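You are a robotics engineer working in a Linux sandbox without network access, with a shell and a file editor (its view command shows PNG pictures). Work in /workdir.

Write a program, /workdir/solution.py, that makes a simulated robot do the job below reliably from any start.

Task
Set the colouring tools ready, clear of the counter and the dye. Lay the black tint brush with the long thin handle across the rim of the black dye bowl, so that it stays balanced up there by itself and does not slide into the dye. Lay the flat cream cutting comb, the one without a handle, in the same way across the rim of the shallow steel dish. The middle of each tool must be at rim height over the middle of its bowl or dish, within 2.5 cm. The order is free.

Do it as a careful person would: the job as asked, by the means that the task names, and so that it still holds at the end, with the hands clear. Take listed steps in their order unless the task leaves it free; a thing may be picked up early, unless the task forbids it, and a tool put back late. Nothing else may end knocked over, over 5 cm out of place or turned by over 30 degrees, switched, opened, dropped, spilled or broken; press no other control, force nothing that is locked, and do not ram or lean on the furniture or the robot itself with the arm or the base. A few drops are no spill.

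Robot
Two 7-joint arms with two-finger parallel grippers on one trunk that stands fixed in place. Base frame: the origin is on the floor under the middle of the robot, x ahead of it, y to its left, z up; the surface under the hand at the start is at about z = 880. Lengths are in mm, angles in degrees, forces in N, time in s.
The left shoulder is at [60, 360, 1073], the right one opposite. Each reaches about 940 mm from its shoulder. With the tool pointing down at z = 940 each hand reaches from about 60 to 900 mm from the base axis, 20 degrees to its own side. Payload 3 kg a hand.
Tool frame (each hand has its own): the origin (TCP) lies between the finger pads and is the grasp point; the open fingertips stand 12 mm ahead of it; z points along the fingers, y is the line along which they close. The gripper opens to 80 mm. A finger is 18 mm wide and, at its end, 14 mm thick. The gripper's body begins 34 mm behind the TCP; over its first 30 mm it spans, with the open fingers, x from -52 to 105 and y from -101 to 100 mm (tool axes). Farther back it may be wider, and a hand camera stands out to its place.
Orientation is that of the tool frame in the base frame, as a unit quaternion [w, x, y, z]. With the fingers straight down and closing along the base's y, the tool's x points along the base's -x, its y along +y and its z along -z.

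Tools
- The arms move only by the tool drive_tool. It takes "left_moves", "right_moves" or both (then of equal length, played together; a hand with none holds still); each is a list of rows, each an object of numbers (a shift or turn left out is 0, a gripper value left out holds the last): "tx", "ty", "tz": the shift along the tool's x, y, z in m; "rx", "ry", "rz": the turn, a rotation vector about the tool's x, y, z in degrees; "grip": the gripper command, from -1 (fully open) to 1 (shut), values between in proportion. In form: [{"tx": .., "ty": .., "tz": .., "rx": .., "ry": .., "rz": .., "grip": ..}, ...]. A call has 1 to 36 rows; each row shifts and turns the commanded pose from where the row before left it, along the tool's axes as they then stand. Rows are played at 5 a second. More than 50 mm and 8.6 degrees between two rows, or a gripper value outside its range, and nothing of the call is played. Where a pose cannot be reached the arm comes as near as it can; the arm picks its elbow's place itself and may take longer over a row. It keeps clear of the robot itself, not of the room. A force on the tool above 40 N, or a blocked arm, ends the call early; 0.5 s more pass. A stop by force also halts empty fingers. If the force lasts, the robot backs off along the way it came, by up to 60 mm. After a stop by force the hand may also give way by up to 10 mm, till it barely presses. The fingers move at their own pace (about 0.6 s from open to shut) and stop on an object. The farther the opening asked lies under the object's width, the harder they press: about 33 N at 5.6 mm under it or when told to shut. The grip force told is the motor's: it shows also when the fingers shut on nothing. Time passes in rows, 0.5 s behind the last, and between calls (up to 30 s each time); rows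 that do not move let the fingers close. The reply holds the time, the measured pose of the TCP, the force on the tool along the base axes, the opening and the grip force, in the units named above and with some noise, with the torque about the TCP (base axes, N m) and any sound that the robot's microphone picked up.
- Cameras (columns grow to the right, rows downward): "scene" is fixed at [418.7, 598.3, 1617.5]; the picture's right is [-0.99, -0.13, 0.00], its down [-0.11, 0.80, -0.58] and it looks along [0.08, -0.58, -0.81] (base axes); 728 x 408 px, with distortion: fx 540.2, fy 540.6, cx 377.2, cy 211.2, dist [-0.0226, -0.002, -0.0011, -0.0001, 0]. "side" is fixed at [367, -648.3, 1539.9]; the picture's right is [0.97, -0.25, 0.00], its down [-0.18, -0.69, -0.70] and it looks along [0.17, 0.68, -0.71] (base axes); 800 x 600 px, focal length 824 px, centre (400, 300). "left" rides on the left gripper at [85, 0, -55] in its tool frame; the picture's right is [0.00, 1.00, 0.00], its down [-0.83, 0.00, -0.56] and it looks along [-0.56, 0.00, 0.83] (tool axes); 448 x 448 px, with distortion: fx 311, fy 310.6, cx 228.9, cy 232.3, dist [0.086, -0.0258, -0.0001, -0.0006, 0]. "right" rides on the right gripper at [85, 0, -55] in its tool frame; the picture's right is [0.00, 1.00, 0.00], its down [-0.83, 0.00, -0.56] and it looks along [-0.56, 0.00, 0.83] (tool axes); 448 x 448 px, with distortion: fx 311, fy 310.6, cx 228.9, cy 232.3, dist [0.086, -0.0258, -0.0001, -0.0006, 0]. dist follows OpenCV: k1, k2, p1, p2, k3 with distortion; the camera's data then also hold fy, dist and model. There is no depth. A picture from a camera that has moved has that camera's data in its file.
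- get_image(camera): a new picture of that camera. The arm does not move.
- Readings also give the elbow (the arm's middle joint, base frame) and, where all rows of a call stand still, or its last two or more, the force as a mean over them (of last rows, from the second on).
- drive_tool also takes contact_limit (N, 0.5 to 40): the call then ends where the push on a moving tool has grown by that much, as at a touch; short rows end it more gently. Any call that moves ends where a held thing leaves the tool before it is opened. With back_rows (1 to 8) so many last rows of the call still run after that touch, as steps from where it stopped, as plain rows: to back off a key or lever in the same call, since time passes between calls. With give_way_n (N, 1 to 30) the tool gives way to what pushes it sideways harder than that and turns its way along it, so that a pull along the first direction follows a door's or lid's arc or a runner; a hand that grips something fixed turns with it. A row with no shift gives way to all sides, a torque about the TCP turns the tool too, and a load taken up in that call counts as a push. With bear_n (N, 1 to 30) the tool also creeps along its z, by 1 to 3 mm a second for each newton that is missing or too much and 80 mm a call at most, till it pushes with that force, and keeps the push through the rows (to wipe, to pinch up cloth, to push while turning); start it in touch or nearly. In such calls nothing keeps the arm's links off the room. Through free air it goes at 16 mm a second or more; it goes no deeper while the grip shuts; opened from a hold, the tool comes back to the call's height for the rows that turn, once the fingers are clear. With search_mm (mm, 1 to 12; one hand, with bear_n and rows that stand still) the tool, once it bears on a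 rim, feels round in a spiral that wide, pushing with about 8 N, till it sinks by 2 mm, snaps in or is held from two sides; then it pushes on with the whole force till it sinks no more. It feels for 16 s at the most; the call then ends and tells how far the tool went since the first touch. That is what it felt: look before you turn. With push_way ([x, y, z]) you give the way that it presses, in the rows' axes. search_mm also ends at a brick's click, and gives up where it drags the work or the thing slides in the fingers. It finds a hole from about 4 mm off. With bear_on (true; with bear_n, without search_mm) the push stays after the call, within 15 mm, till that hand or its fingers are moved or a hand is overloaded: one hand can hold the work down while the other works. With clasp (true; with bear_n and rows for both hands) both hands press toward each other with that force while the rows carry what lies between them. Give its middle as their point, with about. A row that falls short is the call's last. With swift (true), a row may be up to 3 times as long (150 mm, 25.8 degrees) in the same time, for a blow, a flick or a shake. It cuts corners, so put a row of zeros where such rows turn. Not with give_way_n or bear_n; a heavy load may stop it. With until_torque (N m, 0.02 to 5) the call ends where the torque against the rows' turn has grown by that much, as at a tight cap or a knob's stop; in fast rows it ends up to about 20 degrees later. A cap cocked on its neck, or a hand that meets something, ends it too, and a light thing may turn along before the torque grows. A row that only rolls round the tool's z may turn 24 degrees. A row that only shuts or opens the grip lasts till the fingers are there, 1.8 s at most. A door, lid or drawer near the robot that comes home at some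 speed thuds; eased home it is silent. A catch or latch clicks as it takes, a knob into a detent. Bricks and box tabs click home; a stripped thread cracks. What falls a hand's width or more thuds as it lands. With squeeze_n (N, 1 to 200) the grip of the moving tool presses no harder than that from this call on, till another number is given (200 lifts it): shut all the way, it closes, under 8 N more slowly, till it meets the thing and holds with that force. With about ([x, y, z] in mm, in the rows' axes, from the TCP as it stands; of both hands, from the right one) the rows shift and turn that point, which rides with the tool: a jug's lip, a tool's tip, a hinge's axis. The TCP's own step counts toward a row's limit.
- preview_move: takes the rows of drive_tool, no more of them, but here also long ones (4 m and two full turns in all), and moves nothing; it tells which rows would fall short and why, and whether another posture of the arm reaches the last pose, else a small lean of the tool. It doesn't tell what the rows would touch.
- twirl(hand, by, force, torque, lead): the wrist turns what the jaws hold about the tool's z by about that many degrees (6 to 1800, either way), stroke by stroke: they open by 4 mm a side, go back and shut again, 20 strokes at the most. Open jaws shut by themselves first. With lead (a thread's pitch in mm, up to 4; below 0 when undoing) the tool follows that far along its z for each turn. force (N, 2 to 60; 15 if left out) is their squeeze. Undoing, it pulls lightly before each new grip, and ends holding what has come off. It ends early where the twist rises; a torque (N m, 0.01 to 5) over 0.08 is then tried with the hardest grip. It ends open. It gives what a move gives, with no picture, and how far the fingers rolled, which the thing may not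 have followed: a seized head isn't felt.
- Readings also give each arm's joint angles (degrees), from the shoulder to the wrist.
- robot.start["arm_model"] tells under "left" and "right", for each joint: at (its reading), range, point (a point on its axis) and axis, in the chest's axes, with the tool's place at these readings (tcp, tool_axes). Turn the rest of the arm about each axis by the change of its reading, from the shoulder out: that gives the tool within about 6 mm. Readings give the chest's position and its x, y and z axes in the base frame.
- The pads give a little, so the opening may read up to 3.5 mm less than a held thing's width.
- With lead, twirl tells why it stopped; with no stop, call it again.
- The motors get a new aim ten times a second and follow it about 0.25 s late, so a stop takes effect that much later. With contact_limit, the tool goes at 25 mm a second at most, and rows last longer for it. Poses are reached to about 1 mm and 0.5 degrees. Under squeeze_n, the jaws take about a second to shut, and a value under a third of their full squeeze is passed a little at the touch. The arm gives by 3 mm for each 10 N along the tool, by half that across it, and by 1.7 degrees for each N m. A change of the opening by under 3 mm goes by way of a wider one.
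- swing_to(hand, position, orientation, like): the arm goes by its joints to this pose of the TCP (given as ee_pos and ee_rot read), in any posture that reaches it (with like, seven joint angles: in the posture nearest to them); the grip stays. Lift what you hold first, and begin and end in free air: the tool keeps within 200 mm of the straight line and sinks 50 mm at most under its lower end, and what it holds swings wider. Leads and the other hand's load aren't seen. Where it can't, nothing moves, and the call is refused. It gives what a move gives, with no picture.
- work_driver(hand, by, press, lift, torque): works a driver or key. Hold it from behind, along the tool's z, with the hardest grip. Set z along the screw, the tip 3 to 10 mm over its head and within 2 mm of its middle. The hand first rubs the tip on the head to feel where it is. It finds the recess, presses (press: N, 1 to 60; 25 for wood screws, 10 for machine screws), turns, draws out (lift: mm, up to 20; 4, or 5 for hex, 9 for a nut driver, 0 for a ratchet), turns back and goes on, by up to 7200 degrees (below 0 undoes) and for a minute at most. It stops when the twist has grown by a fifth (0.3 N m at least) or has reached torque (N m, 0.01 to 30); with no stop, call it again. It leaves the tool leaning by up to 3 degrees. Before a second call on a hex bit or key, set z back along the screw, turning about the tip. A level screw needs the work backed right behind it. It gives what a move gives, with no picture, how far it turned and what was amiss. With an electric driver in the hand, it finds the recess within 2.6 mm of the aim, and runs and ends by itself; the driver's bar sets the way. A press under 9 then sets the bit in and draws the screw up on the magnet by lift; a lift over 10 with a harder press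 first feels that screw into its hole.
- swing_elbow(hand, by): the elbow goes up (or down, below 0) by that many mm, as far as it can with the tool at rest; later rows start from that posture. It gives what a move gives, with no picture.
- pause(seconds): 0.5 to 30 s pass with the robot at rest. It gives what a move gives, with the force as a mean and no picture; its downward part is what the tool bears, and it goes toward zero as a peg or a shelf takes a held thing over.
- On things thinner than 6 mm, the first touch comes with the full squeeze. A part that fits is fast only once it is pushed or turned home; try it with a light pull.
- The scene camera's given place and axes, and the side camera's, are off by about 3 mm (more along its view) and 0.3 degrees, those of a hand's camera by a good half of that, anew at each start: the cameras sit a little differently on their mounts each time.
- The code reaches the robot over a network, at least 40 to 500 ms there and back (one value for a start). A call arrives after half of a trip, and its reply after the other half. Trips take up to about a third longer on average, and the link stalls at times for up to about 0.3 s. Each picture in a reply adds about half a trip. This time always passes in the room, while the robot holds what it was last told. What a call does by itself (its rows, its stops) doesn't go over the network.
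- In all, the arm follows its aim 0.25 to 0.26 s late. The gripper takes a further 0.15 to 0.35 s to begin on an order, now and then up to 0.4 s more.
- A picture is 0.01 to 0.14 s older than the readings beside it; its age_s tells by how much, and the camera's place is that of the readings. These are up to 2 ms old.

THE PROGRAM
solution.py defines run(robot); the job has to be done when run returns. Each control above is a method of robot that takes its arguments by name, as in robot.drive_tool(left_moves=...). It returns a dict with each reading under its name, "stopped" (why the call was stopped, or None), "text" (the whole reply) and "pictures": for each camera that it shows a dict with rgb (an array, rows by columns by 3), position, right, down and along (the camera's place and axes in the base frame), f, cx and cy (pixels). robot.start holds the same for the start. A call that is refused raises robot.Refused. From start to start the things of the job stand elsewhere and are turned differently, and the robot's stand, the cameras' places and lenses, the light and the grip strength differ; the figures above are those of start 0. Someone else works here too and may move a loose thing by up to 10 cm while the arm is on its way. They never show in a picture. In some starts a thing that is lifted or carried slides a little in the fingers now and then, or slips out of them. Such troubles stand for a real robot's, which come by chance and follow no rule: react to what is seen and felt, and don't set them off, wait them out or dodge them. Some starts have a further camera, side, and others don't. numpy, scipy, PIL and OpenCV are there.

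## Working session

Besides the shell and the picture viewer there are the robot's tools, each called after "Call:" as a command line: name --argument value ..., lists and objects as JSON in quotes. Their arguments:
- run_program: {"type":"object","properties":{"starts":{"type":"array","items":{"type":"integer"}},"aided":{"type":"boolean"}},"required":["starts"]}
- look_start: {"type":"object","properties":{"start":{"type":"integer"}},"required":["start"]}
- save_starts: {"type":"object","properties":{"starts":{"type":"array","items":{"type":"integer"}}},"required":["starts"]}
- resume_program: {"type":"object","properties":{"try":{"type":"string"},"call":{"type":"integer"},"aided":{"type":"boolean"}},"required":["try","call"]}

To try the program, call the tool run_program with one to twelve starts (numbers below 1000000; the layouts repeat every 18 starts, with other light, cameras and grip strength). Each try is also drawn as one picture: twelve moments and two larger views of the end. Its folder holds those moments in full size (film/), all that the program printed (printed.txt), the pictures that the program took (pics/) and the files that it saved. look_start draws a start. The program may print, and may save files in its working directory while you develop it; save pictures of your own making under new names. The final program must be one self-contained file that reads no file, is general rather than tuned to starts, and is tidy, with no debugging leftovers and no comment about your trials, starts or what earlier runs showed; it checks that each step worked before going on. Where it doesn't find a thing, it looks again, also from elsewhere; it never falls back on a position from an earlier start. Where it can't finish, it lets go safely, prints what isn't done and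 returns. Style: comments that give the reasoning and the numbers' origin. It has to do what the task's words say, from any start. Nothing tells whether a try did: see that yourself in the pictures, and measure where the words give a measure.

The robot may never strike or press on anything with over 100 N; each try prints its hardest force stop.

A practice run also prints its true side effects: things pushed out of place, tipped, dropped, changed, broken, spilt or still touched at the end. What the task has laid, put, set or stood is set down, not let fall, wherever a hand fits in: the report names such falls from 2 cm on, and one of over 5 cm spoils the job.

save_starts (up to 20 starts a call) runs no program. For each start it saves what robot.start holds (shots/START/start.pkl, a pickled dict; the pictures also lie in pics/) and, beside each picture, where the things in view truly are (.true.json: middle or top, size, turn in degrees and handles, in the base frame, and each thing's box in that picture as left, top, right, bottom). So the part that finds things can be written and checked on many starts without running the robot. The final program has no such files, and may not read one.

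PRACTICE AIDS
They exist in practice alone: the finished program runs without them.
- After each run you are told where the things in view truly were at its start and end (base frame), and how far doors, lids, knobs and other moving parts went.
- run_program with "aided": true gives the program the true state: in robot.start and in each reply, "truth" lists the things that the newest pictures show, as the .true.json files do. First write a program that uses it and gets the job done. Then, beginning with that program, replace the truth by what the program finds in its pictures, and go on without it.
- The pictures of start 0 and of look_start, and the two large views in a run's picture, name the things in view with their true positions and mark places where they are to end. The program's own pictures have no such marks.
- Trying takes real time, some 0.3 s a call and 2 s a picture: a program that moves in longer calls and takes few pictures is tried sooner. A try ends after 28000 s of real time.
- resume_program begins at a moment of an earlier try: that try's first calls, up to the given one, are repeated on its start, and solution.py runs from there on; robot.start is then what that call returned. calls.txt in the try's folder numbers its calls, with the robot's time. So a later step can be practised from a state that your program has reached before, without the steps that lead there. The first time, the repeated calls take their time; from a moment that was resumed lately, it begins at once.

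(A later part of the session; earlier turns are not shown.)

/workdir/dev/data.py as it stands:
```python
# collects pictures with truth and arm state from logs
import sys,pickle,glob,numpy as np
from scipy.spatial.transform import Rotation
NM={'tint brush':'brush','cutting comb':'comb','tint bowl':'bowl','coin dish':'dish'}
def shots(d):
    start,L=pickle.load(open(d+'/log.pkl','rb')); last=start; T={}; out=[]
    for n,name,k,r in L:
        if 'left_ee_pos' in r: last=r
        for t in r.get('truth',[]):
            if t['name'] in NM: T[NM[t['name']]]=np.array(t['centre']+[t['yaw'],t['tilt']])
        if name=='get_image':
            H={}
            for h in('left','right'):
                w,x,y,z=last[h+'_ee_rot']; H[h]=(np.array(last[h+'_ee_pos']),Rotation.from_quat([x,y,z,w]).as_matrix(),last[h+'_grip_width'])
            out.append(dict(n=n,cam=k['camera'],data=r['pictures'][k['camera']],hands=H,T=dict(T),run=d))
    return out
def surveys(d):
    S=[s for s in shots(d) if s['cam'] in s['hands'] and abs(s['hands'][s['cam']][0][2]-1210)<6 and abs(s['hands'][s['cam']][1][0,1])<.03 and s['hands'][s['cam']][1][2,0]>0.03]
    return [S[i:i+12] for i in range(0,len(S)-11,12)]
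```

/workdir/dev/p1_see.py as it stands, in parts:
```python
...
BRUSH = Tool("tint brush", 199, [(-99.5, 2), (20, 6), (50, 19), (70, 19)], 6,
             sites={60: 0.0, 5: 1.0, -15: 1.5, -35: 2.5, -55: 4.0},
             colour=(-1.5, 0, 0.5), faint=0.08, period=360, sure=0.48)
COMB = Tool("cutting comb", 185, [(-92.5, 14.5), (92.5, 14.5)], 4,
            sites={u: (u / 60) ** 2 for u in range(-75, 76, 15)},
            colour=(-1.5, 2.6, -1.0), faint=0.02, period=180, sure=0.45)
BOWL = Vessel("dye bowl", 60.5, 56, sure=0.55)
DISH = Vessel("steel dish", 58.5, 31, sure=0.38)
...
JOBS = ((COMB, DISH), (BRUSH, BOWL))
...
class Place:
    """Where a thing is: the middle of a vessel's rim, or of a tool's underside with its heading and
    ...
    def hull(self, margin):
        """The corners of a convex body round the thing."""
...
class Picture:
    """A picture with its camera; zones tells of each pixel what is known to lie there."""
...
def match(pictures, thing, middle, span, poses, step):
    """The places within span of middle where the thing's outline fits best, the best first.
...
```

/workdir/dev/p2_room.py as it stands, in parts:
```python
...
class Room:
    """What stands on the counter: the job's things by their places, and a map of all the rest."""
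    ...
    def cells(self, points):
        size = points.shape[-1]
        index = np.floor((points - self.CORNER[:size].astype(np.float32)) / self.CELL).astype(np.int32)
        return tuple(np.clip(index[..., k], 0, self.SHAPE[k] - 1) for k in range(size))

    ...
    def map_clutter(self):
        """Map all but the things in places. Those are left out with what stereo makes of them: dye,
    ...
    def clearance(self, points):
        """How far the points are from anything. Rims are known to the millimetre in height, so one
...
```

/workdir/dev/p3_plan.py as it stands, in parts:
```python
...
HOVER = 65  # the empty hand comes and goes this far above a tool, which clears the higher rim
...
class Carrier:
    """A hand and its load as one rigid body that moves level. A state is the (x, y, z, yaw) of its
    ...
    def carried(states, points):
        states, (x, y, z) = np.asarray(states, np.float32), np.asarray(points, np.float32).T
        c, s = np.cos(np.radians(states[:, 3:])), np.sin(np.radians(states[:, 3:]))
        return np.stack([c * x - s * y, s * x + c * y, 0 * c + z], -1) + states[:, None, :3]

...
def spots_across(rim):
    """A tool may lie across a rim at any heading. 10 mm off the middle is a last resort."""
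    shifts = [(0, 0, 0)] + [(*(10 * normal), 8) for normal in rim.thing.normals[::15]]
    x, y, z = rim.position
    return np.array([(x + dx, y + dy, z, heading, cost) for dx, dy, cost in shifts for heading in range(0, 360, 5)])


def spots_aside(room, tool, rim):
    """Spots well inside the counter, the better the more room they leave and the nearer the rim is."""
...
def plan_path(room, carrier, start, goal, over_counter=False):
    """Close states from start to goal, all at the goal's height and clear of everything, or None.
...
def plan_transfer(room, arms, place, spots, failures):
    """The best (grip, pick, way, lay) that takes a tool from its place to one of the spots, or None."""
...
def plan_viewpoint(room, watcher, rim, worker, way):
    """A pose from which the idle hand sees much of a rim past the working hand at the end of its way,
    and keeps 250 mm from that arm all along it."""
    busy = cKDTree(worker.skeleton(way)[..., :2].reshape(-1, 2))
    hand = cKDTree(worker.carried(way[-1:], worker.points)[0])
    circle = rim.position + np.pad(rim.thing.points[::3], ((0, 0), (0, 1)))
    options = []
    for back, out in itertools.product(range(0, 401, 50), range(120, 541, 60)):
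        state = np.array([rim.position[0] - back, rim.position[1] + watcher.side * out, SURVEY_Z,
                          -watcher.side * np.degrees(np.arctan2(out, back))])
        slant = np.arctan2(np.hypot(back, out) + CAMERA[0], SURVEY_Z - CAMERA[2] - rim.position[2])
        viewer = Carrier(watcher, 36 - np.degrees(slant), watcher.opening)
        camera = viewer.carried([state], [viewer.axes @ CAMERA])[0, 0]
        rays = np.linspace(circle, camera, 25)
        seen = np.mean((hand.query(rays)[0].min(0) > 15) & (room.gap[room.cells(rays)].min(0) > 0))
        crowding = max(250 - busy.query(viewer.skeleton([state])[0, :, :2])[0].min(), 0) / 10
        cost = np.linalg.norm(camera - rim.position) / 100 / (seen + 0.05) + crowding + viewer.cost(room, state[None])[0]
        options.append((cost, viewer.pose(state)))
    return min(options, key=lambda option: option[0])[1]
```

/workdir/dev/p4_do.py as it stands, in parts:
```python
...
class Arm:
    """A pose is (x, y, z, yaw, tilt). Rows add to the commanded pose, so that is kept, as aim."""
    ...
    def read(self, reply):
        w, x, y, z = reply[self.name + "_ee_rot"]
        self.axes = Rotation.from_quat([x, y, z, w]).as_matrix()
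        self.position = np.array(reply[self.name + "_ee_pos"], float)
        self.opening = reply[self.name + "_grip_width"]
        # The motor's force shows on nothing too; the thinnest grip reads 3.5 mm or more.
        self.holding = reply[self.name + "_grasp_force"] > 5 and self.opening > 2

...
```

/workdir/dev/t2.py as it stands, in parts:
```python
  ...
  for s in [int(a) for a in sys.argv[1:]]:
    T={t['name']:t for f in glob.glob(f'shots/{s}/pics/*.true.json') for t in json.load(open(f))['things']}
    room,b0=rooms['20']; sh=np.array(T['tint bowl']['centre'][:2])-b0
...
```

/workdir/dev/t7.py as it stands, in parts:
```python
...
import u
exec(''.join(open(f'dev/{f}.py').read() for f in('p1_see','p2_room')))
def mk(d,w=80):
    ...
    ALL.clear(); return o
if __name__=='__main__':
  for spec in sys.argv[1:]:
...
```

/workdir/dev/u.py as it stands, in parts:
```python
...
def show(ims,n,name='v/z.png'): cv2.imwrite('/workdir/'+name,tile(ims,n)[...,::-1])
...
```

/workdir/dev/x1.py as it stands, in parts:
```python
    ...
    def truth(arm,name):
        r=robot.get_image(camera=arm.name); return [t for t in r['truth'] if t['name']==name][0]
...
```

```bash
cd /workdir && cp dev/log.py dev/old/log_v1.py && cat > dev/log.py <<'EOF'


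# ---- development logging ----
import pickle, builtins, traceback, time
_L = []; _T = open("log.txt", "w"); _P = []
def log(*a):
    _T.write(" ".join(str(x) for x in a).replace("array", "").replace("np.float64", "").replace("np.float32", "") + "\n"); _T.flush()
def print(*a):
    log("PRINT", *a); builtins.print(*a)
class _Proxy:
    def __init__(s, r): s.r = r; s.start = r.start; s.Refused = r.Refused; s.n = 0; s.truth = {}; s.t = 0; s.quiet = False
    def __getattr__(s, name):
        def call(**k):
            rep = getattr(s.r, name)(**k); s.n += 1; s.t = rep.get("time", s.t)
            _L.append((s.n, name, k, dict(rep)))
            if name == "drive_tool" and (not s.quiet or rep["stopped"]):
                h = [h for h in ("left", "right") if h + "_moves" in k][0]
                extra = [l for l in rep["text"].split("\n") if not l.startswith(("left", "right", "chest", "time", "stop", "stops"))]
                log(f"   #{s.n} t{s.t} {h} n{len(k[h+'_moves'])}", rep[h + "_ee_pos"], "F", rep[h + "_ft_force"], "w", rep[h + "_grip_width"], rep[h + "_grasp_force"], (rep["stopped"] or "").split("; the comm")[0].replace("the force on the tool changed by as much as was asked", "TOUCH")[:90], extra or "")
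            for t in rep.get("truth", []):
                if t["name"] in ("lid", "handled comb") or "size" not in t: continue
                v = np.array(t["centre"] + [t["yaw"], t["tilt"]])
                if t["name"] in s.truth and np.abs(s.truth[t["name"]] - v).max() > 2.5: log(f"   TRUTH #{s.n}", t["name"], v)
                elif t["name"] in s.truth: continue
                s.truth[t["name"]] = v
            return rep
        return call
_NM = {"tint brush": "tint brush", "cutting comb": "cutting comb", "dye bowl": "tint bowl", "steel dish": "coin dish"}
def _wrap(owner, name, after):
    f = owner[name] if isinstance(owner, dict) else getattr(owner, name)
    def g(*a, **k):
        t = time.process_time(); r = f(*a, **k); after(r, time.process_time() - t, *a); return r
    owner.__setitem__(name, g) if isinstance(owner, dict) else setattr(owner, name, g)
def _found(r, t, room, cameras, hints):
    log("FOUND #%d" % _P[0].n, "%.0fs" % t, len(cameras[0]), [h.name for h in hints])
    for th, p in room.places.items():
        log("    ", th.name, np.round(p.position), "h %.0f p %.0f" % (p.heading, p.pitch), "score %.2f" % p.score, "PROPPED" * p.propped, _P[0].truth.get(_NM[th.name], ""))
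_wrap(Room, "find_things", _found)
_wrap(globals(), "plan_transfer", lambda r, t, *a: log("PLAN %.1fs" % t, r and (r[0].arm.name, r[0].key[2:], "tilt", r[0].loaded.tilt, round(r[0].empty.tilt), np.round(r[1]), len(r[2]), np.round(r[3]))))
_wrap(globals(), "plan_viewpoint", lambda r, t, *a: log("VIEW %.1fs" % t, np.round(r)))
_wrap(globals(), "stands_still", lambda r, t, *a: log("STILL", r))
def _fits(r, t, picture, place):
    poses = [(place.position[2], place.heading, 0)]
    here = match([picture], place.thing, place.position, (8, 8), poses, 1.5)[0]
    other = [p for p in match([picture], place.thing, place.position, (105, 105), poses, 1.5) if np.linalg.norm(p.position - place.position) > 12][:1]
    log("FITS", place.thing.name, r, "here %.2f" % here.score, np.round(here.position - place.position)[:2], [("%.2f" % p.score, np.round(p.position - place.position)[:2]) for p in other])
_wrap(globals(), "still_fits", _fits)
_sweep = Arm.sweep
def _quiet(self, x):
    _P[0].quiet = True
    try: return _sweep(self, x)
    finally: _P[0].quiet = False
Arm.sweep = _quiet
_run = run
def run(robot):
    t = time.time()
    _P.append(_Proxy(robot))
    try: _run(_P[0])
    except Exception: log(traceback.format_exc()); raise
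    finally: pickle.dump((dict(robot.start), _L), open("log.pkl", "wb")); log("real time", time.time() - t)
EOF
cat > dev/build.sh <<'EOF'
cd /workdir; cat dev/p1_see.py dev/p2_room.py dev/p3_plan.py dev/p4_do.py > solution.py
[ "$1" = dev ] && cat dev/log.py $2 >> solution.py
python3 -m py_compile solution.py
EOF
cat > dev/t8.py <<'EOF'
# offline planner test: t8.py seed count displacement [layouts]
import sys,time,json; sys.path.insert(0,'dev')
from data import *
import u
exec(''.join(open(f'dev/{f}.py').read() for f in('p1_see','p2_room','p3_plan','p4_do')))
TH={'brush':BRUSH,'comb':COMB,'bowl':BOWL,'dish':DISH}
class R:
    start=pickle.load(open('shots/0/start.pkl','rb'))
arms=[Arm(R,'left'),Arm(R,'right')]
def place(th,v): return Place(th,[v[0],v[1],th.rim_z if th.round else 880],v[3])
def base_room(d='runs/006_start26'):
    s=surveys(d)[0]; cams=[[Picture(x['data'],x['hands'][c]) for x in s if x['cam']==c] for c in('left','right')]
    room=Room([p for c in cams for p in zip(c,c[1:])]); T=s[-1]['T']
    for n,th in TH.items(): room.places[th]=place(th,T[n])
    room.map_clutter(); return room,T['bowl'][:2]
def layout(room,b0,s):
    T={NM[t['name']]:np.array(t['centre']+[t['yaw']]) for f in glob.glob(f'shots/{s}/pics/*.true.json') for t in json.load(open(f))['things'] if t['name'] in NM}
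    room.CORNER=Room.CORNER+[*(T['bowl'][:2]-b0),0]; room.places={th:place(th,T[n]) for n,th in TH.items()}
def draw(room):
    z=cv2.applyColorMap(np.clip(room.top*3,0,255).astype('u1'),cv2.COLORMAP_TURBO)[...,::-1].copy(); z[room.top<0]=255; z[(room.top<0)&(room.inland>0)]=220
    z=cv2.resize(z,None,fx=2,fy=2,interpolation=cv2.INTER_NEAREST)
    for p in room.places.values(): cv2.polylines(z,[cv2.convexHull(((p.hull(0)[:,:2]-room.CORNER[:2])/2)[:,::-1].astype('i4'))],True,(0,0,0))
    return z
def dots(z,room,P,c):
    for p in ((P.reshape(-1,3)[:,:2]-room.CORNER[:2])/2).astype(int):
        if 0<=p[0]<z.shape[0] and 0<=p[1]<z.shape[1]: z[p[0],p[1]]=c
def shove(room,th,rng,most):
    old=room.places.pop(th)
    for _ in range(300):
        a=rng.uniform(0,6.3); p=Place(th,old.position+rng.uniform(.4,1)*most*np.array([np.cos(a),np.sin(a),0]),old.heading+rng.uniform(-20,20))
        pts=p.position+(np.pad(th.points,((0,0),(0,1)))+[0,0,880-th.rim_z] if th.round else th.footprint@p.axes.T)
        if room.clearance(pts).min()>6 and room.inland[room.cells(pts[:,:2])].min()>3: room.places[th]=p; return
    room.places[th]=old
def play(room,z,tag):
    out=tag
    for tool,ves in JOBS:
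        for k in range(3):
            t=time.time(); pl,rim=room.places.pop(tool),room.places[ves]
            direct=plan_transfer(room,arms,pl,spots_across(rim),collections.Counter()); plan=direct or plan_transfer(room,arms,pl,spots_aside(room,tool,rim),collections.Counter())
            if not plan: out+=f' | {tool.name[-5:]} NONE'; room.places[tool]=pl; break
            g,pick,way,lay=plan; gap=lambda c,s: room.clearance(c.carried([s],c.points)).min()
            pose=g.empty.pose(pick)+[0,0,HOVER,0,0]; ok=plan_path(room,Carrier(g.arm,pose[4],g.opening),g.arm.rest[:4],pose[:4]) is not None
            pose=g.loaded.pose(lay)+[0,0,HOVER,0,0]; ok2=plan_path(room,Carrier(g.arm,pose[4],g.opening),pose[:4],np.r_[g.arm.rest[:2],pose[2],0]) is not None
            out+=' | %s%s %s%d/%d/%d y%.0f>%.0f gap%.0f,%.0f%s%s%s'%(tool.name[-5:],'' if direct else ' ASIDE',g.arm.name[0],*g.key[2:],g.loaded.tilt,pick[3],lay[3],gap(g.empty,pick),gap(g.loaded,lay),' OFF' if direct and np.linalg.norm(lay[:3]-rim.position)>1 else '','' if ok else ' NOGLIDE','' if ok2 else ' NOBACK')
            dots(z,room,g.empty.carried([pick],g.empty.points),(0,0,255)); dots(z,room,g.loaded.carried([lay],g.loaded.points),(0,150,0)); dots(z,room,way[:,:3],(255,0,255))
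            if direct:
                w=arms[g.arm is arms[0]]; v=plan_viewpoint(room,w,rim,g.loaded,np.vstack([way,lay])); c=Carrier(w,v[4],80); dots(z,room,c.carried([v[:4]],c.points),(255,128,0))
                out+=' v%s'%np.round(v[[0,1,3,4]]).astype(int)
            out+=' %.0fs'%(time.time()-t)
            room.places[tool]=Place(tool,lay[:3],lay[3]-g.flip)
            if direct: break
    print(out,flush=True)
if __name__=='__main__':
    rng=np.random.default_rng(int(sys.argv[1])); n=int(sys.argv[2]); most=float(sys.argv[3]); room,b0=base_room(); ims=[]
    for s in [int(a) for a in sys.argv[4:]] or range(18):
        for k in range(n):
            layout(room,b0,s); tag=str(s)
            if most:
                nm=list(TH)[rng.integers(4)]; p0=room.places[TH[nm]].position; shove(room,TH[nm],rng,most); tag+=' %s%s'%(nm,np.round(room.places[TH[nm]].position-p0)[:2].astype(int))
            z=draw(room); play(room,z,tag); cv2.putText(z,tag,(5,25),0,.7,(0,0,0),2); ims.append(z[:,40:-40])
    pickle.dump(ims,open(f'v/t8_{sys.argv[1]}.pkl','wb')); u.show(ims[:6],3)
EOF
OMP_NUM_THREADS=1 timeout 550 python3 dev/t8.py 0 1 0
```

```text
0 |  comb l0/0/0 y-78>-70 gap28,28 v[ 694 -296   90  -11] 3s | brush r60/180/0 y90>90 gap33,48 v[580   0 -61  -5] 1s
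1 |  comb r30/180/-10 y102>25 gap18,31 v[453 403 -50 -25] 3s | brush r60/180/0 y90>90 gap33,49 v[630   0 -61  -5] 0s
2 |  comb l-75/0/0 y-78>30 gap20,24 v[ 716 -432   83  -19] 3s | brush r60/180/0 y90>90 gap33,49 v[580   0 -61  -5] 1s
3 |  comb l-75/180/10 y102>-155 gap14,23 v[ 711 -264   81  -12] 3s | brush r60/180/0 y90>90 gap33,50 v[580  50 -61  -5] 1s
4 |  comb r15/180/-10 y102>25 gap36,33 v[443 460 -54 -26] 3s | brush r60/180/0 y90>90 gap33,48 v[630   0 -61  -5] 1s
5 |  comb r60/180/-10 y102>15 gap40,34 v[481 474 -54 -26] 3s | brush r60/180/0 y90>90 gap33,62 v[630   0 -50  -8] 0s
6 |  comb l0/0/0 y-78>-65 gap48,34 v[ 732 -289   90  -15] 2s | brush r60/180/0 y90>90 gap33,50 v[630  50 -61  -5] 1s
7 |  comb l-75/180/20 y102>-160 gap11,20 v[ 766 -253   81  -12] 2s | brush r60/180/0 y90>90 gap33,58 v[630  50 -61  -5] 1s
8 |  comb l-45/0/0 y-78>-150 gap28,40 v[ 581 -249   67   -8] 2s | brush r60/180/0 y90>90 gap33,70 v[630   0 -61  -5] 1s
9 |  comb l-30/180/0 y102>-55 gap29,34 v[326 -97  24 -20] 5s | brush r60/180/0 y90>90 gap33,59 v[630  50 -61  -5] 1s
10 |  comb l-15/0/0 y-78>-35 gap73,39 v[ 716 -329   90  -11] 2s | brush r60/180/0 y90>90 gap33,48 v[630   0 -61  -5] 0s
11 |  comb r30/180/-10 y102>30 gap28,32 v[452 460 -54 -26] 3s | brush r60/180/0 y90>90 gap33,48 v[630   0 -61  -5] 1s
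12 |  comb l-75/0/0 y-78>-15 gap25,38 v[ 733 -288   90   -7] 2s | brush r60/180/0 y90>90 gap33,70 v[580 -50 -50  -8] 1s
13 |  comb l-75/180/10 y102>-90 gap22,28 v[ 244 -139   17  -19] 2s | brush r60/180/0 y90>90 gap33,51 v[580 -50 -61  -5] 1s
14 |  comb l15/0/0 y-78>-165 gap32,31 v[375 -93  24 -20] 3s | brush r60/180/0 y90>90 gap33,70 v[680  50 -61  -5] 0s
15 |  comb l-60/180/10 y102>-90 gap31,41 v[277 -82  17 -19] 2s | brush r60/180/0 y90>90 gap33,58 v[630   0 -61  -5] 1s
16 |  comb l-75/180/10 y102>-185 gap27,20 v[ 761 -303   81  -12] 2s | brush r60/180/0 y90>90 gap33,70 v[630 -50 -50  -8] 1s
17 |  comb l-60/180/10 y102>-190 gap20,16 v[ 748 -314   72  -13] 5s | brush r60/180/0 y90>90 gap33,70 v[630   0 -50  -8] 0s
```

```bash
cd /workdir && sed -i 's/itertools.product(range(0, 401, 50), range(120, 541, 60))/itertools.product(range(0, 251, 50), range(120, 541, 60))/' dev/p3_plan.py && OMP_NUM_THREADS=1 timeout 550 python3 dev/t8.py 0 1 0 1 3 7 13 17 9
```

```text
1 |  comb r30/180/-10 y102>25 gap18,31 v[553 403 -59 -22] 3s | brush r60/180/0 y90>90 gap33,49 v[630   0 -61  -5] 0s
3 |  comb l-75/180/10 y102>-155 gap14,23 v[ 711 -264   81  -12] 3s | brush r60/180/0 y90>90 gap33,50 v[580  50 -61  -5] 0s
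7 |  comb l-75/180/20 y102>-160 gap11,20 v[ 766 -253   81  -12] 2s | brush r60/180/0 y90>90 gap33,58 v[630  50 -61  -5] 0s
13 |  comb l-75/180/10 y102>-90 gap22,28 v[ 394 -199   36  -12] 2s | brush r60/180/0 y90>90 gap33,51 v[580 -50 -61  -5] 1s
17 |  comb l-60/180/10 y102>-190 gap20,16 v[ 748 -314   72  -13] 4s | brush r60/180/0 y90>90 gap33,70 v[630   0 -50  -8] 1s
9 |  comb l-30/180/0 y102>-55 gap29,34 v[476 -97  36 -12] 3s | brush r60/180/0 y90>90 gap33,59 v[630  50 -61  -5] 0s
```

View /workdir/v/z.png

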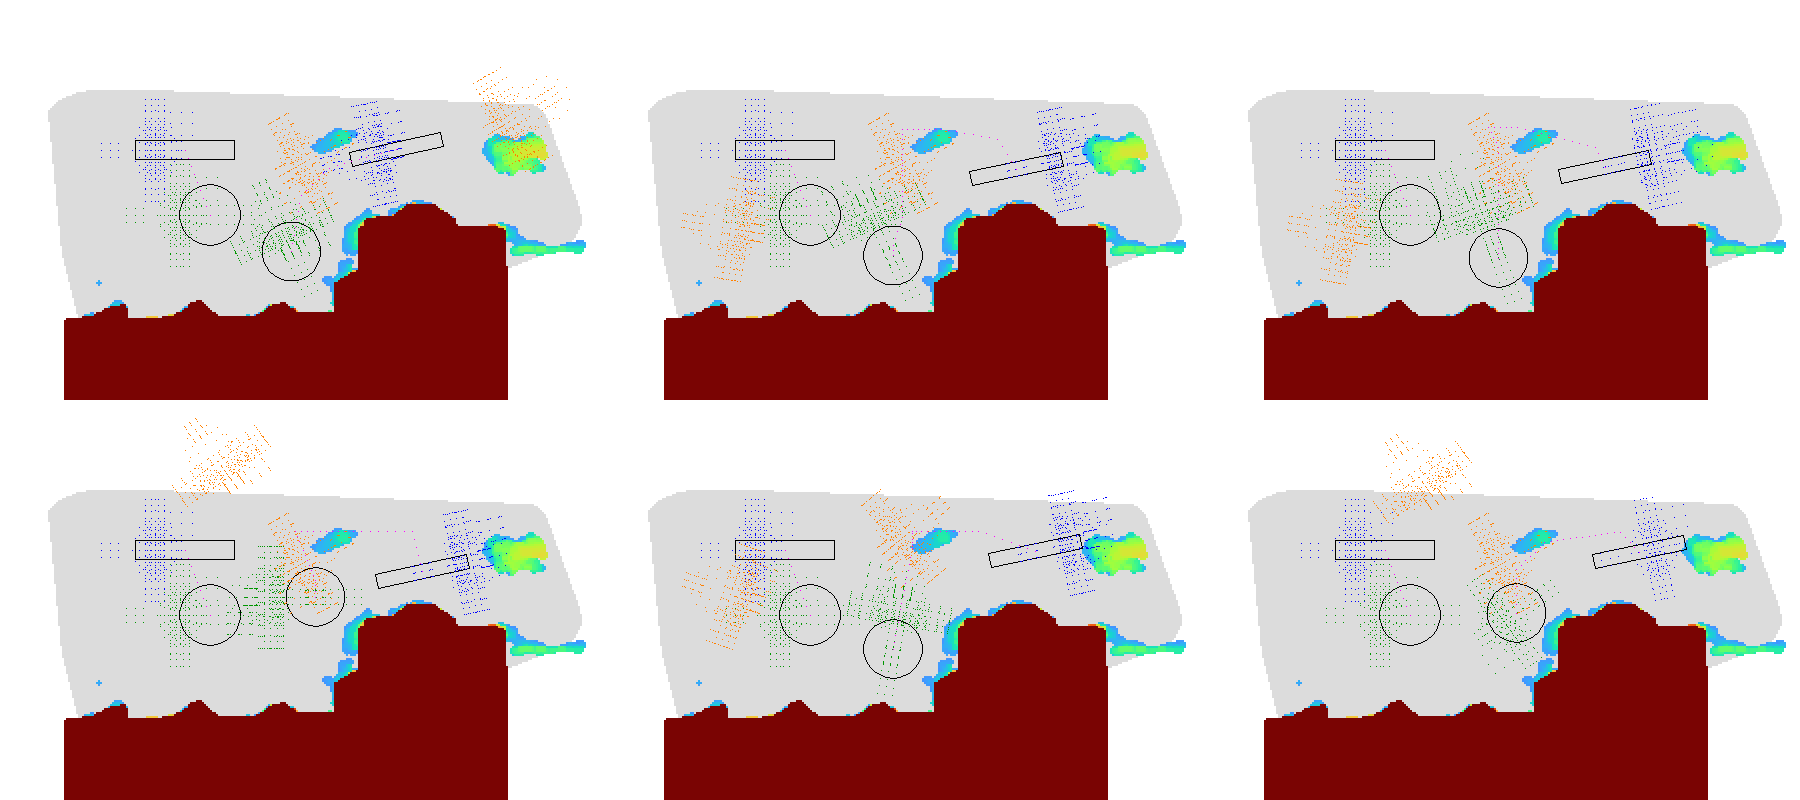

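```bash
cd /workdir && sh dev/build.sh dev
```

```text
(no output)
```

Call:
run_program --starts '[43,49,52,53,55,57]' --aided true

```text
start 43: the program ran to its end; ended at 316 s after 175 calls; force stops 0; side effects: none; picture: runs/008_start43/film.png
truly, at the start (base frame, mm): tint brush middle [600.0, -180.0, 884.0], turned -90.0 degrees; tint bowl middle [730.0, -130.0, 908.0], turned -90.0 degrees; cutting comb middle [634.0, 260.0, 882.0], turned -78.0 degrees; coin dish middle [816.0, 47.0, 895.0], turned 92.0 degrees; pomade lid middle [779.0, 285.0, 1071.0], turned -90.0 degrees; pomade tin middle [779.0, 285.0, 1057.0], turned -90.0 degrees; tin lid middle [785.0, 294.0, 1037.0], turned -122.0 degrees; alum stick middle [808.0, 338.0, 1056.0], turned -90.0 degrees; lid middle [765.0, 204.0, 1004.0], turned -124.0 degrees; lid middle [778.0, 436.0, 1010.0], turned -119.0 degrees; milk powder tin middle [785.0, 294.0, 959.0], turned -122.0 degrees; power strip switch middle [479.0, -267.0, 849.0], turned to 14.0 degrees (shut -14.0, open 14.0); lotion bottle middle [765.0, 204.0, 944.0], turned -124.0 degrees; hair spray can button middle [882.0, 167.0, 1149.0], slid to -0.0 (shut 0.0, open 3.0); phone charger middle [456.0, -307.0, 838.0], turned -90.0 degrees; handled comb middle [867.0, 343.0, 987.0], turned -30.0 degrees
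truly, at the end (base frame, mm): tint brush middle [729.0, -132.0, 940.0], turned -90.0 degrees; tint bowl middle [730.0, -130.0, 908.0], turned -90.0 degrees; cutting comb middle [813.0, 45.0, 913.0], turned -160.0 degrees; coin dish middle [816.0, 47.0, 895.0], turned 92.0 degrees; pomade lid middle [779.0, 285.0, 1071.0], turned -90.0 degrees; black hair clipper taper lever middle [631.0, 514.0, 907.0], turned to -0.0 degrees (shut 0.0, open 50.0); black hair clipper middle [600.0, 532.0, 900.0], turned -170.0 degrees; pomade tin middle [779.0, 285.0, 1057.0], turned -90.0 degrees; lid middle [778.0, 436.0, 1010.0], turned -119.0 degrees; black hair clipper switch middle [591.0, 584.0, 920.0], slid to -0.0 (shut 0.0, open 9.0); lamp plug middle [463.0, -418.0, 850.0], turned -90.0 degrees; tin lid middle [785.0, 294.0, 1037.0], turned -122.0 degrees; power adapter middle [458.0, -364.0, 848.0], turned -90.0 degrees; alum stick middle [808.0, 338.0, 1056.0], turned -90.0 degrees; phone charger middle [456.0, -307.0, 838.0], turned -90.0 degrees; power strip switch middle [479.0, -267.0, 849.0], turned to 14.0 degrees (shut -14.0, open 14.0)
truly, parts that move: power strip switch turns from -14 (shut) to 14 (open) degrees: 14 at the start, 14 to 14 on the way, 14 at the end; hair spray can button slides from 0 (shut) to 3 (open) mm: -0 at the start, -0 to -0 on the way, -0 at the end; black hair clipper taper lever turns from 0 (shut) to 50 (open) degrees: -0 at the start, -0 to -0 on the way, -0 at the end; black hair clipper switch slides from 0 (shut) to 9 (open) mm: -0 at the start, -0 to -0 on the way, -0 at the end; orange hair clip jaw turns from 0 (shut) to 30 (open) degrees: -0 at the start, -0 to -0 on the way, -0 at the end; shallow plywood drawer slides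 from 0 (shut) to 260 (open) mm: 0 at the start, 0 to 0 on the way, 0 at the end
The cutting comb is not laid yet: the fingers did not close on it.

start 49: the program ran to its end; ended at 297 s after 135 calls; force stops 0; side effects: none; picture: runs/008_start49/film.png
truly, at the start (base frame, mm): tint brush middle [550.0, -280.0, 884.0], turned -90.0 degrees; tint bowl middle [680.0, -230.0, 908.0], turned -90.0 degrees; cutting comb middle [593.0, 195.0, 882.0], turned -78.0 degrees; coin dish middle [644.0, -19.0, 895.0], turned 87.0 degrees; pomade lid middle [729.0, 185.0, 1071.0], turned -90.0 degrees; lid middle [715.0, 104.0, 1004.0], turned -124.0 degrees; pomade tin middle [729.0, 185.0, 1057.0], turned -90.0 degrees; tin lid middle [735.0, 194.0, 1037.0], turned -122.0 degrees; lotion bottle middle [715.0, 104.0, 944.0], turned -124.0 degrees; alum stick middle [758.0, 238.0, 1056.0], turned -90.0 degrees; milk powder tin middle [735.0, 194.0, 959.0], turned -122.0 degrees; hair spray can button middle [832.0, 68.0, 1149.0], slid to -0.0 (shut 0.0, open 3.0); hair spray can middle [832.0, 68.0, 1010.0], turned -123.0 degrees; orange hair clip jaw middle [539.0, 2.0, 892.0], turned to -0.0 degrees (shut 0.0, open 30.0); hair clip middle [540.0, 0.0, 881.0], turned -65.0 degrees; lid middle [728.0, 336.0, 1010.0], turned -119.0 degrees
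truly, at the end (base frame, mm): tint brush middle [682.0, -228.0, 940.0], turned -90.0 degrees; tint bowl middle [680.0, -230.0, 908.0], turned -90.0 degrees; cutting comb middle [646.0, -19.0, 913.0], turned 20.0 degrees; coin dish middle [644.0, -19.0, 895.0], turned 87.0 degrees; black hair clipper middle [550.0, 432.0, 900.0], turned -170.0 degrees; black hair clipper taper lever middle [581.0, 414.0, 907.0], turned to -0.0 degrees (shut 0.0, open 50.0); lid middle [728.0, 336.0, 1010.0], turned -119.0 degrees; pomade lid middle [729.0, 185.0, 1071.0], turned -90.0 degrees; alum stick middle [758.0, 238.0, 1056.0], turned -90.0 degrees; pomade tin middle [729.0, 185.0, 1057.0], turned -90.0 degrees; power strip switch middle [429.0, -367.0, 849.0], turned to 14.0 degrees (shut -14.0, open 14.0); tin lid middle [735.0, 194.0, 1037.0], turned -122.0 degrees; clipper oil bottle middle [728.0, 336.0, 949.0], turned -119.0 degrees; power adapter middle [409.0, -464.0, 848.0], turned -90.0 degrees; phone charger middle [406.0, -407.0, 838.0], turned -90.0 degrees; lamp plug middle [413.0, -518.0, 850.0], turned -90.0 degrees
truly, parts that move: hair spray can button slides from 0 (shut) to 3 (open) mm: -0 at the start, -0 to -0 on the way, -0 at the end; orange hair clip jaw turns from 0 (shut) to 30 (open) degrees: -0 at the start, -0 to -0 on the way, -0 at the end; power strip switch turns from -14 (shut) to 14 (open) degrees: 14 at the start, 14 to 14 on the way, 14 at the end; black hair clipper taper lever turns from 0 (shut) to 50 (open) degrees: -0 at the start, -0 to -0 on the way, -0 at the end; black hair clipper switch slides from 0 (shut) to 9 (open) mm: -0 at the start, -0 to -0 on the way, -0 at the end; shallow plywood drawer slides from 0 (shut) to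 260 (open) mm: 0 at the start, 0 to 0 on the way, 0 at the end

start 52: the program ran to its end; ended at 318 s after 148 calls; force stops 0; side effects: none; picture: runs/008_start52/film.png
truly, at the start (base frame, mm): tint brush middle [650.0, -280.0, 884.0], turned -90.0 degrees; tint bowl middle [780.0, -230.0, 908.0], turned -90.0 degrees; cutting comb middle [677.0, 188.0, 882.0], turned -78.0 degrees; coin dish middle [811.0, -3.0, 895.0], turned 179.0 degrees; pomade lid middle [829.0, 185.0, 1071.0], turned -90.0 degrees; pomade tin middle [829.0, 185.0, 1057.0], turned -90.0 degrees; tin lid middle [835.0, 194.0, 1037.0], turned -122.0 degrees; lid middle [815.0, 104.0, 1004.0], turned -124.0 degrees; alum stick middle [858.0, 238.0, 1056.0], turned -90.0 degrees; lid middle [828.0, 336.0, 1010.0], turned -119.0 degrees; milk powder tin middle [835.0, 194.0, 959.0], turned -122.0 degrees; lotion bottle middle [815.0, 104.0, 944.0], turned -124.0 degrees; orange hair clip jaw middle [639.0, 2.0, 892.0], turned to -0.0 degrees (shut 0.0, open 30.0); hair clip middle [640.0, 0.0, 881.0], turned -65.0 degrees; clipper oil bottle middle [828.0, 336.0, 949.0], turned -119.0 degrees; black hair clipper taper lever middle [681.0, 414.0, 907.0], turned to -0.0 degrees (shut 0.0, open 50.0)
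truly, at the end (base frame, mm): tint brush middle [778.0, -232.0, 940.0], turned -89.0 degrees; tint bowl middle [780.0, -230.0, 908.0], turned -90.0 degrees; cutting comb middle [810.0, -2.0, 913.0], turned -4.0 degrees; coin dish middle [811.0, -3.0, 895.0], turned 178.0 degrees; black hair clipper middle [650.0, 432.0, 900.0], turned -170.0 degrees; black hair clipper taper lever middle [681.0, 414.0, 907.0], turned to -0.0 degrees (shut 0.0, open 50.0); power strip switch middle [529.0, -367.0, 849.0], turned to 14.0 degrees (shut -14.0, open 14.0); power adapter middle [509.0, -464.0, 848.0], turned -90.0 degrees; phone charger middle [506.0, -407.0, 838.0], turned -90.0 degrees; lamp plug middle [513.0, -518.0, 850.0], turned -90.0 degrees; lid middle [828.0, 336.0, 1010.0], turned -119.0 degrees; pomade lid middle [829.0, 185.0, 1071.0], turned -90.0 degrees; alum stick middle [858.0, 238.0, 1056.0], turned -90.0 degrees; pomade tin middle [829.0, 185.0, 1057.0], turned -90.0 degrees; tin lid middle [835.0, 194.0, 1037.0], turned -122.0 degrees; clipper oil bottle middle [828.0, 336.0, 949.0], turned -119.0 degrees
truly, parts that move: orange hair clip jaw turns from 0 (shut) to 30 (open) degrees: -0 at the start, -0 to -0 on the way, -0 at the end; black hair clipper taper lever turns from 0 (shut) to 50 (open) degrees: -0 at the start, -0 to -0 on the way, -0 at the end; power strip switch turns from -14 (shut) to 14 (open) degrees: 14 at the start, 14 to 14 on the way, 14 at the end; hair spray can button slides from 0 (shut) to 3 (open) mm: -0 at the start, -0 to -0 on the way, -0 at the end; black hair clipper switch slides from 0 (shut) to 9 (open) mm: -0 at the start, -0 to -0 on the way, -0 at the end; shallow plywood drawer slides from 0 (shut) to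 260 (open) mm: 0 at the start, 0 to 0 on the way, 0 at the end

start 53: the program ran to its end; ended at 239 s after 129 calls; force stops 0; side effects: none; picture: runs/008_start53/film.png
truly, at the start (base frame, mm): tint brush middle [650.0, -230.0, 884.0], turned -90.0 degrees; tint bowl middle [780.0, -180.0, 908.0], turned -90.0 degrees; cutting comb middle [652.0, 271.0, 882.0], turned -78.0 degrees; coin dish middle [848.0, -14.0, 895.0], turned 7.0 degrees; orange hair clip jaw middle [639.0, 52.0, 892.0], turned to -0.0 degrees (shut 0.0, open 30.0); power strip switch middle [529.0, -317.0, 849.0], turned to 14.0 degrees (shut -14.0, open 14.0); hair clip middle [640.0, 50.0, 881.0], turned -65.0 degrees; pomade lid middle [829.0, 235.0, 1071.0], turned -90.0 degrees; lid middle [815.0, 154.0, 1004.0], turned -124.0 degrees; pomade tin middle [829.0, 235.0, 1057.0], turned -90.0 degrees; phone charger middle [506.0, -357.0, 838.0], turned -90.0 degrees; tin lid middle [835.0, 244.0, 1037.0], turned -122.0 degrees; power adapter middle [509.0, -414.0, 848.0], turned -90.0 degrees; lotion bottle middle [815.0, 154.0, 944.0], turned -124.0 degrees; alum stick middle [858.0, 288.0, 1056.0], turned -90.0 degrees; milk powder tin middle [835.0, 244.0, 959.0], turned -122.0 degrees
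truly, at the end (base frame, mm): tint brush middle [779.0, -181.0, 940.0], turned -90.0 degrees; tint bowl middle [780.0, -180.0, 908.0], turned -90.0 degrees; cutting comb middle [847.0, -14.0, 913.0], turned -14.0 degrees; coin dish middle [848.0, -14.0, 895.0], turned 7.0 degrees; power adapter middle [509.0, -414.0, 848.0], turned -90.0 degrees; black hair clipper middle [650.0, 482.0, 900.0], turned -170.0 degrees; lamp plug middle [513.0, -468.0, 850.0], turned -90.0 degrees; black hair clipper taper lever middle [681.0, 464.0, 907.0], turned to -0.0 degrees (shut 0.0, open 50.0); power strip switch middle [529.0, -317.0, 849.0], turned to 14.0 degrees (shut -14.0, open 14.0); phone charger middle [506.0, -357.0, 838.0], turned -90.0 degrees; lid middle [828.0, 386.0, 1010.0], turned -119.0 degrees; pomade lid middle [829.0, 235.0, 1071.0], turned -90.0 degrees; pomade tin middle [829.0, 235.0, 1057.0], turned -90.0 degrees; alum stick middle [858.0, 288.0, 1056.0], turned -90.0 degrees; tin lid middle [835.0, 244.0, 1037.0], turned -122.0 degrees; clipper oil bottle middle [828.0, 386.0, 949.0], turned -119.0 degrees
truly, parts that move: orange hair clip jaw turns from 0 (shut) to 30 (open) degrees: -0 at the start, -0 to -0 on the way, -0 at the end; power strip switch turns from -14 (shut) to 14 (open) degrees: 14 at the start, 14 to 14 on the way, 14 at the end; black hair clipper taper lever turns from 0 (shut) to 50 (open) degrees: -0 at the start, -0 to -0 on the way, -0 at the end; black hair clipper switch slides from 0 (shut) to 9 (open) mm: -0 at the start, -0 to -0 on the way, -0 at the end; hair spray can button slides from 0 (shut) to 3 (open) mm: -0 at the start, -0 to -0 on the way, -0 at the end; shallow plywood drawer slides from 0 (shut) to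 260 (open) mm: 0 at the start, 0 to 0 on the way, 0 at the end

start 55: the program ran to its end; ended at 218 s after 129 calls; force stops 0; side effects: none; picture: runs/008_start55/film.png
truly, at the start (base frame, mm): tint brush middle [600.0, -230.0, 884.0], turned -90.0 degrees; tint bowl middle [730.0, -180.0, 908.0], turned -90.0 degrees; cutting comb middle [599.0, 193.0, 882.0], turned -78.0 degrees; coin dish middle [803.0, -17.0, 895.0], turned -92.0 degrees; pomade lid middle [779.0, 235.0, 1071.0], turned -90.0 degrees; pomade tin middle [779.0, 235.0, 1057.0], turned -90.0 degrees; tin lid middle [785.0, 244.0, 1037.0], turned -122.0 degrees; lid middle [765.0, 154.0, 1004.0], turned -124.0 degrees; alum stick middle [808.0, 288.0, 1056.0], turned -90.0 degrees; lotion bottle middle [765.0, 154.0, 944.0], turned -124.0 degrees; hair spray can button middle [882.0, 118.0, 1149.0], slid to -0.0 (shut 0.0, open 3.0); milk powder tin middle [785.0, 244.0, 959.0], turned -122.0 degrees; lid middle [778.0, 386.0, 1010.0], turned -119.0 degrees; orange hair clip jaw middle [589.0, 52.0, 892.0], turned to -0.0 degrees (shut 0.0, open 30.0); hair clip middle [590.0, 50.0, 881.0], turned -65.0 degrees; handled comb middle [867.0, 293.0, 987.0], turned -30.0 degrees
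truly, at the end (base frame, mm): tint brush middle [728.0, -182.0, 940.0], turned -91.0 degrees; tint bowl middle [730.0, -180.0, 908.0], turned -90.0 degrees; cutting comb middle [805.0, -16.0, 913.0], turned -156.0 degrees; coin dish middle [803.0, -17.0, 895.0], turned -92.0 degrees; black hair clipper switch middle [590.0, 534.0, 920.0], slid to -0.0 (shut 0.0, open 9.0); black hair clipper middle [600.0, 482.0, 900.0], turned -170.0 degrees; black hair clipper taper lever middle [631.0, 464.0, 907.0], turned to -0.0 degrees (shut 0.0, open 50.0); lid middle [778.0, 386.0, 1010.0], turned -119.0 degrees; power adapter middle [459.0, -414.0, 848.0], turned -90.0 degrees; pomade lid middle [779.0, 235.0, 1071.0], turned -90.0 degrees; lamp plug middle [463.0, -468.0, 850.0], turned -90.0 degrees; power strip switch middle [479.0, -317.0, 849.0], turned to 14.0 degrees (shut -14.0, open 14.0); phone charger middle [456.0, -357.0, 838.0], turned -90.0 degrees; pomade tin middle [779.0, 235.0, 1057.0], turned -90.0 degrees; alum stick middle [808.0, 288.0, 1056.0], turned -90.0 degrees; tin lid middle [785.0, 244.0, 1037.0], turned -122.0 degrees
truly, parts that move: hair spray can button slides from 0 (shut) to 3 (open) mm: -0 at the start, -0 to -0 on the way, -0 at the end; orange hair clip jaw turns from 0 (shut) to 30 (open) degrees: -0 at the start, -0 to -0 on the way, -0 at the end; power strip switch turns from -14 (shut) to 14 (open) degrees: 14 at the start, 14 to 14 on the way, 14 at the end; black hair clipper switch slides from 0 (shut) to 9 (open) mm: -0 at the start, -0 to -0 on the way, -0 at the end; black hair clipper taper lever turns from 0 (shut) to 50 (open) degrees: -0 at the start, -0 to -0 on the way, -0 at the end

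start 57: the program ran to its end; ended at 869 s after 524 calls; force stops 0; side effects: tint brush lies in tint bowl, not on its rim; picture: runs/008_start57/film.png
truly, at the start (base frame, mm): tint brush middle [550.0, -180.0, 884.0], turned -90.0 degrees; tint bowl middle [680.0, -130.0, 908.0], turned -90.0 degrees; cutting comb middle [588.0, 283.0, 882.0], turned -78.0 degrees; coin dish middle [761.0, 36.0, 895.0], turned -11.0 degrees; pomade lid middle [729.0, 285.0, 1071.0], turned -90.0 degrees; pomade tin middle [729.0, 285.0, 1057.0], turned -90.0 degrees; lid middle [715.0, 204.0, 1004.0], turned -124.0 degrees; tin lid middle [735.0, 294.0, 1037.0], turned -122.0 degrees; hair spray can button middle [832.0, 167.0, 1149.0], slid to -0.0 (shut 0.0, open 3.0); alum stick middle [758.0, 338.0, 1056.0], turned -90.0 degrees; lotion bottle middle [715.0, 204.0, 944.0], turned -124.0 degrees; milk powder tin middle [735.0, 294.0, 959.0], turned -122.0 degrees; hair spray can middle [832.0, 167.0, 1010.0], turned -123.0 degrees; orange hair clip jaw middle [539.0, 102.0, 892.0], turned to -0.0 degrees (shut 0.0, open 30.0); handled comb middle [817.0, 343.0, 987.0], turned -30.0 degrees; lid middle [728.0, 436.0, 1010.0], turned -119.0 degrees
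truly, at the end (base frame, mm): tint brush middle [550.0, -180.0, 884.0], turned -90.0 degrees; tint bowl middle [663.0, -176.0, 908.0], turned -70.0 degrees; cutting comb middle [767.0, 35.0, 913.0], turned 25.0 degrees; coin dish middle [761.0, 36.0, 895.0], turned -11.0 degrees; pomade lid middle [729.0, 285.0, 1071.0], turned -90.0 degrees; pomade tin middle [729.0, 285.0, 1057.0], turned -90.0 degrees; lid middle [728.0, 436.0, 1010.0], turned -119.0 degrees; alum stick middle [758.0, 338.0, 1056.0], turned -90.0 degrees; tin lid middle [735.0, 294.0, 1037.0], turned -122.0 degrees; black hair clipper middle [549.0, 536.0, 900.0], turned -170.0 degrees; black hair clipper switch middle [540.0, 588.0, 920.0], slid to 0.0 (shut 0.0, open 9.0); lamp plug middle [413.0, -418.0, 850.0], turned -90.0 degrees; lid middle [715.0, 204.0, 1004.0], turned -124.0 degrees; power adapter middle [408.0, -364.0, 848.0], turned -90.0 degrees; clipper oil bottle middle [728.0, 436.0, 949.0], turned -119.0 degrees; milk powder tin middle [735.0, 294.0, 959.0], turned -122.0 degrees
truly, parts that move: hair spray can button slides from 0 (shut) to 3 (open) mm: -0 at the start, -0 to -0 on the way, -0 at the end; orange hair clip jaw turns from 0 (shut) to 30 (open) degrees: -0 at the start, -0 to -0 on the way, -0 at the end; power strip switch turns from -14 (shut) to 14 (open) degrees: 14 at the start, 14 to 14 on the way, 14 at the end; black hair clipper switch slides from 0 (shut) to 9 (open) mm: -0 at the start, -0 to -0 on the way, 0 at the end; black hair clipper taper lever turns from 0 (shut) to 50 (open) degrees: -0 at the start, -0 to -0 on the way, -0 at the end
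The tint brush is not laid yet: there is no clear grip on it.
The tint brush is not laid yet: there is no clear grip on it.
The tint brush is not laid yet: there is no clear grip on it.
The tint brush is not laid yet: there is no clear grip on it.
The tint brush is not laid yet: there is no clear grip on it.
The tint brush is not laid yet: there is no clear grip on it.
Not done: the tint brush is not seen to lie across the middle of the dye bowl.
```

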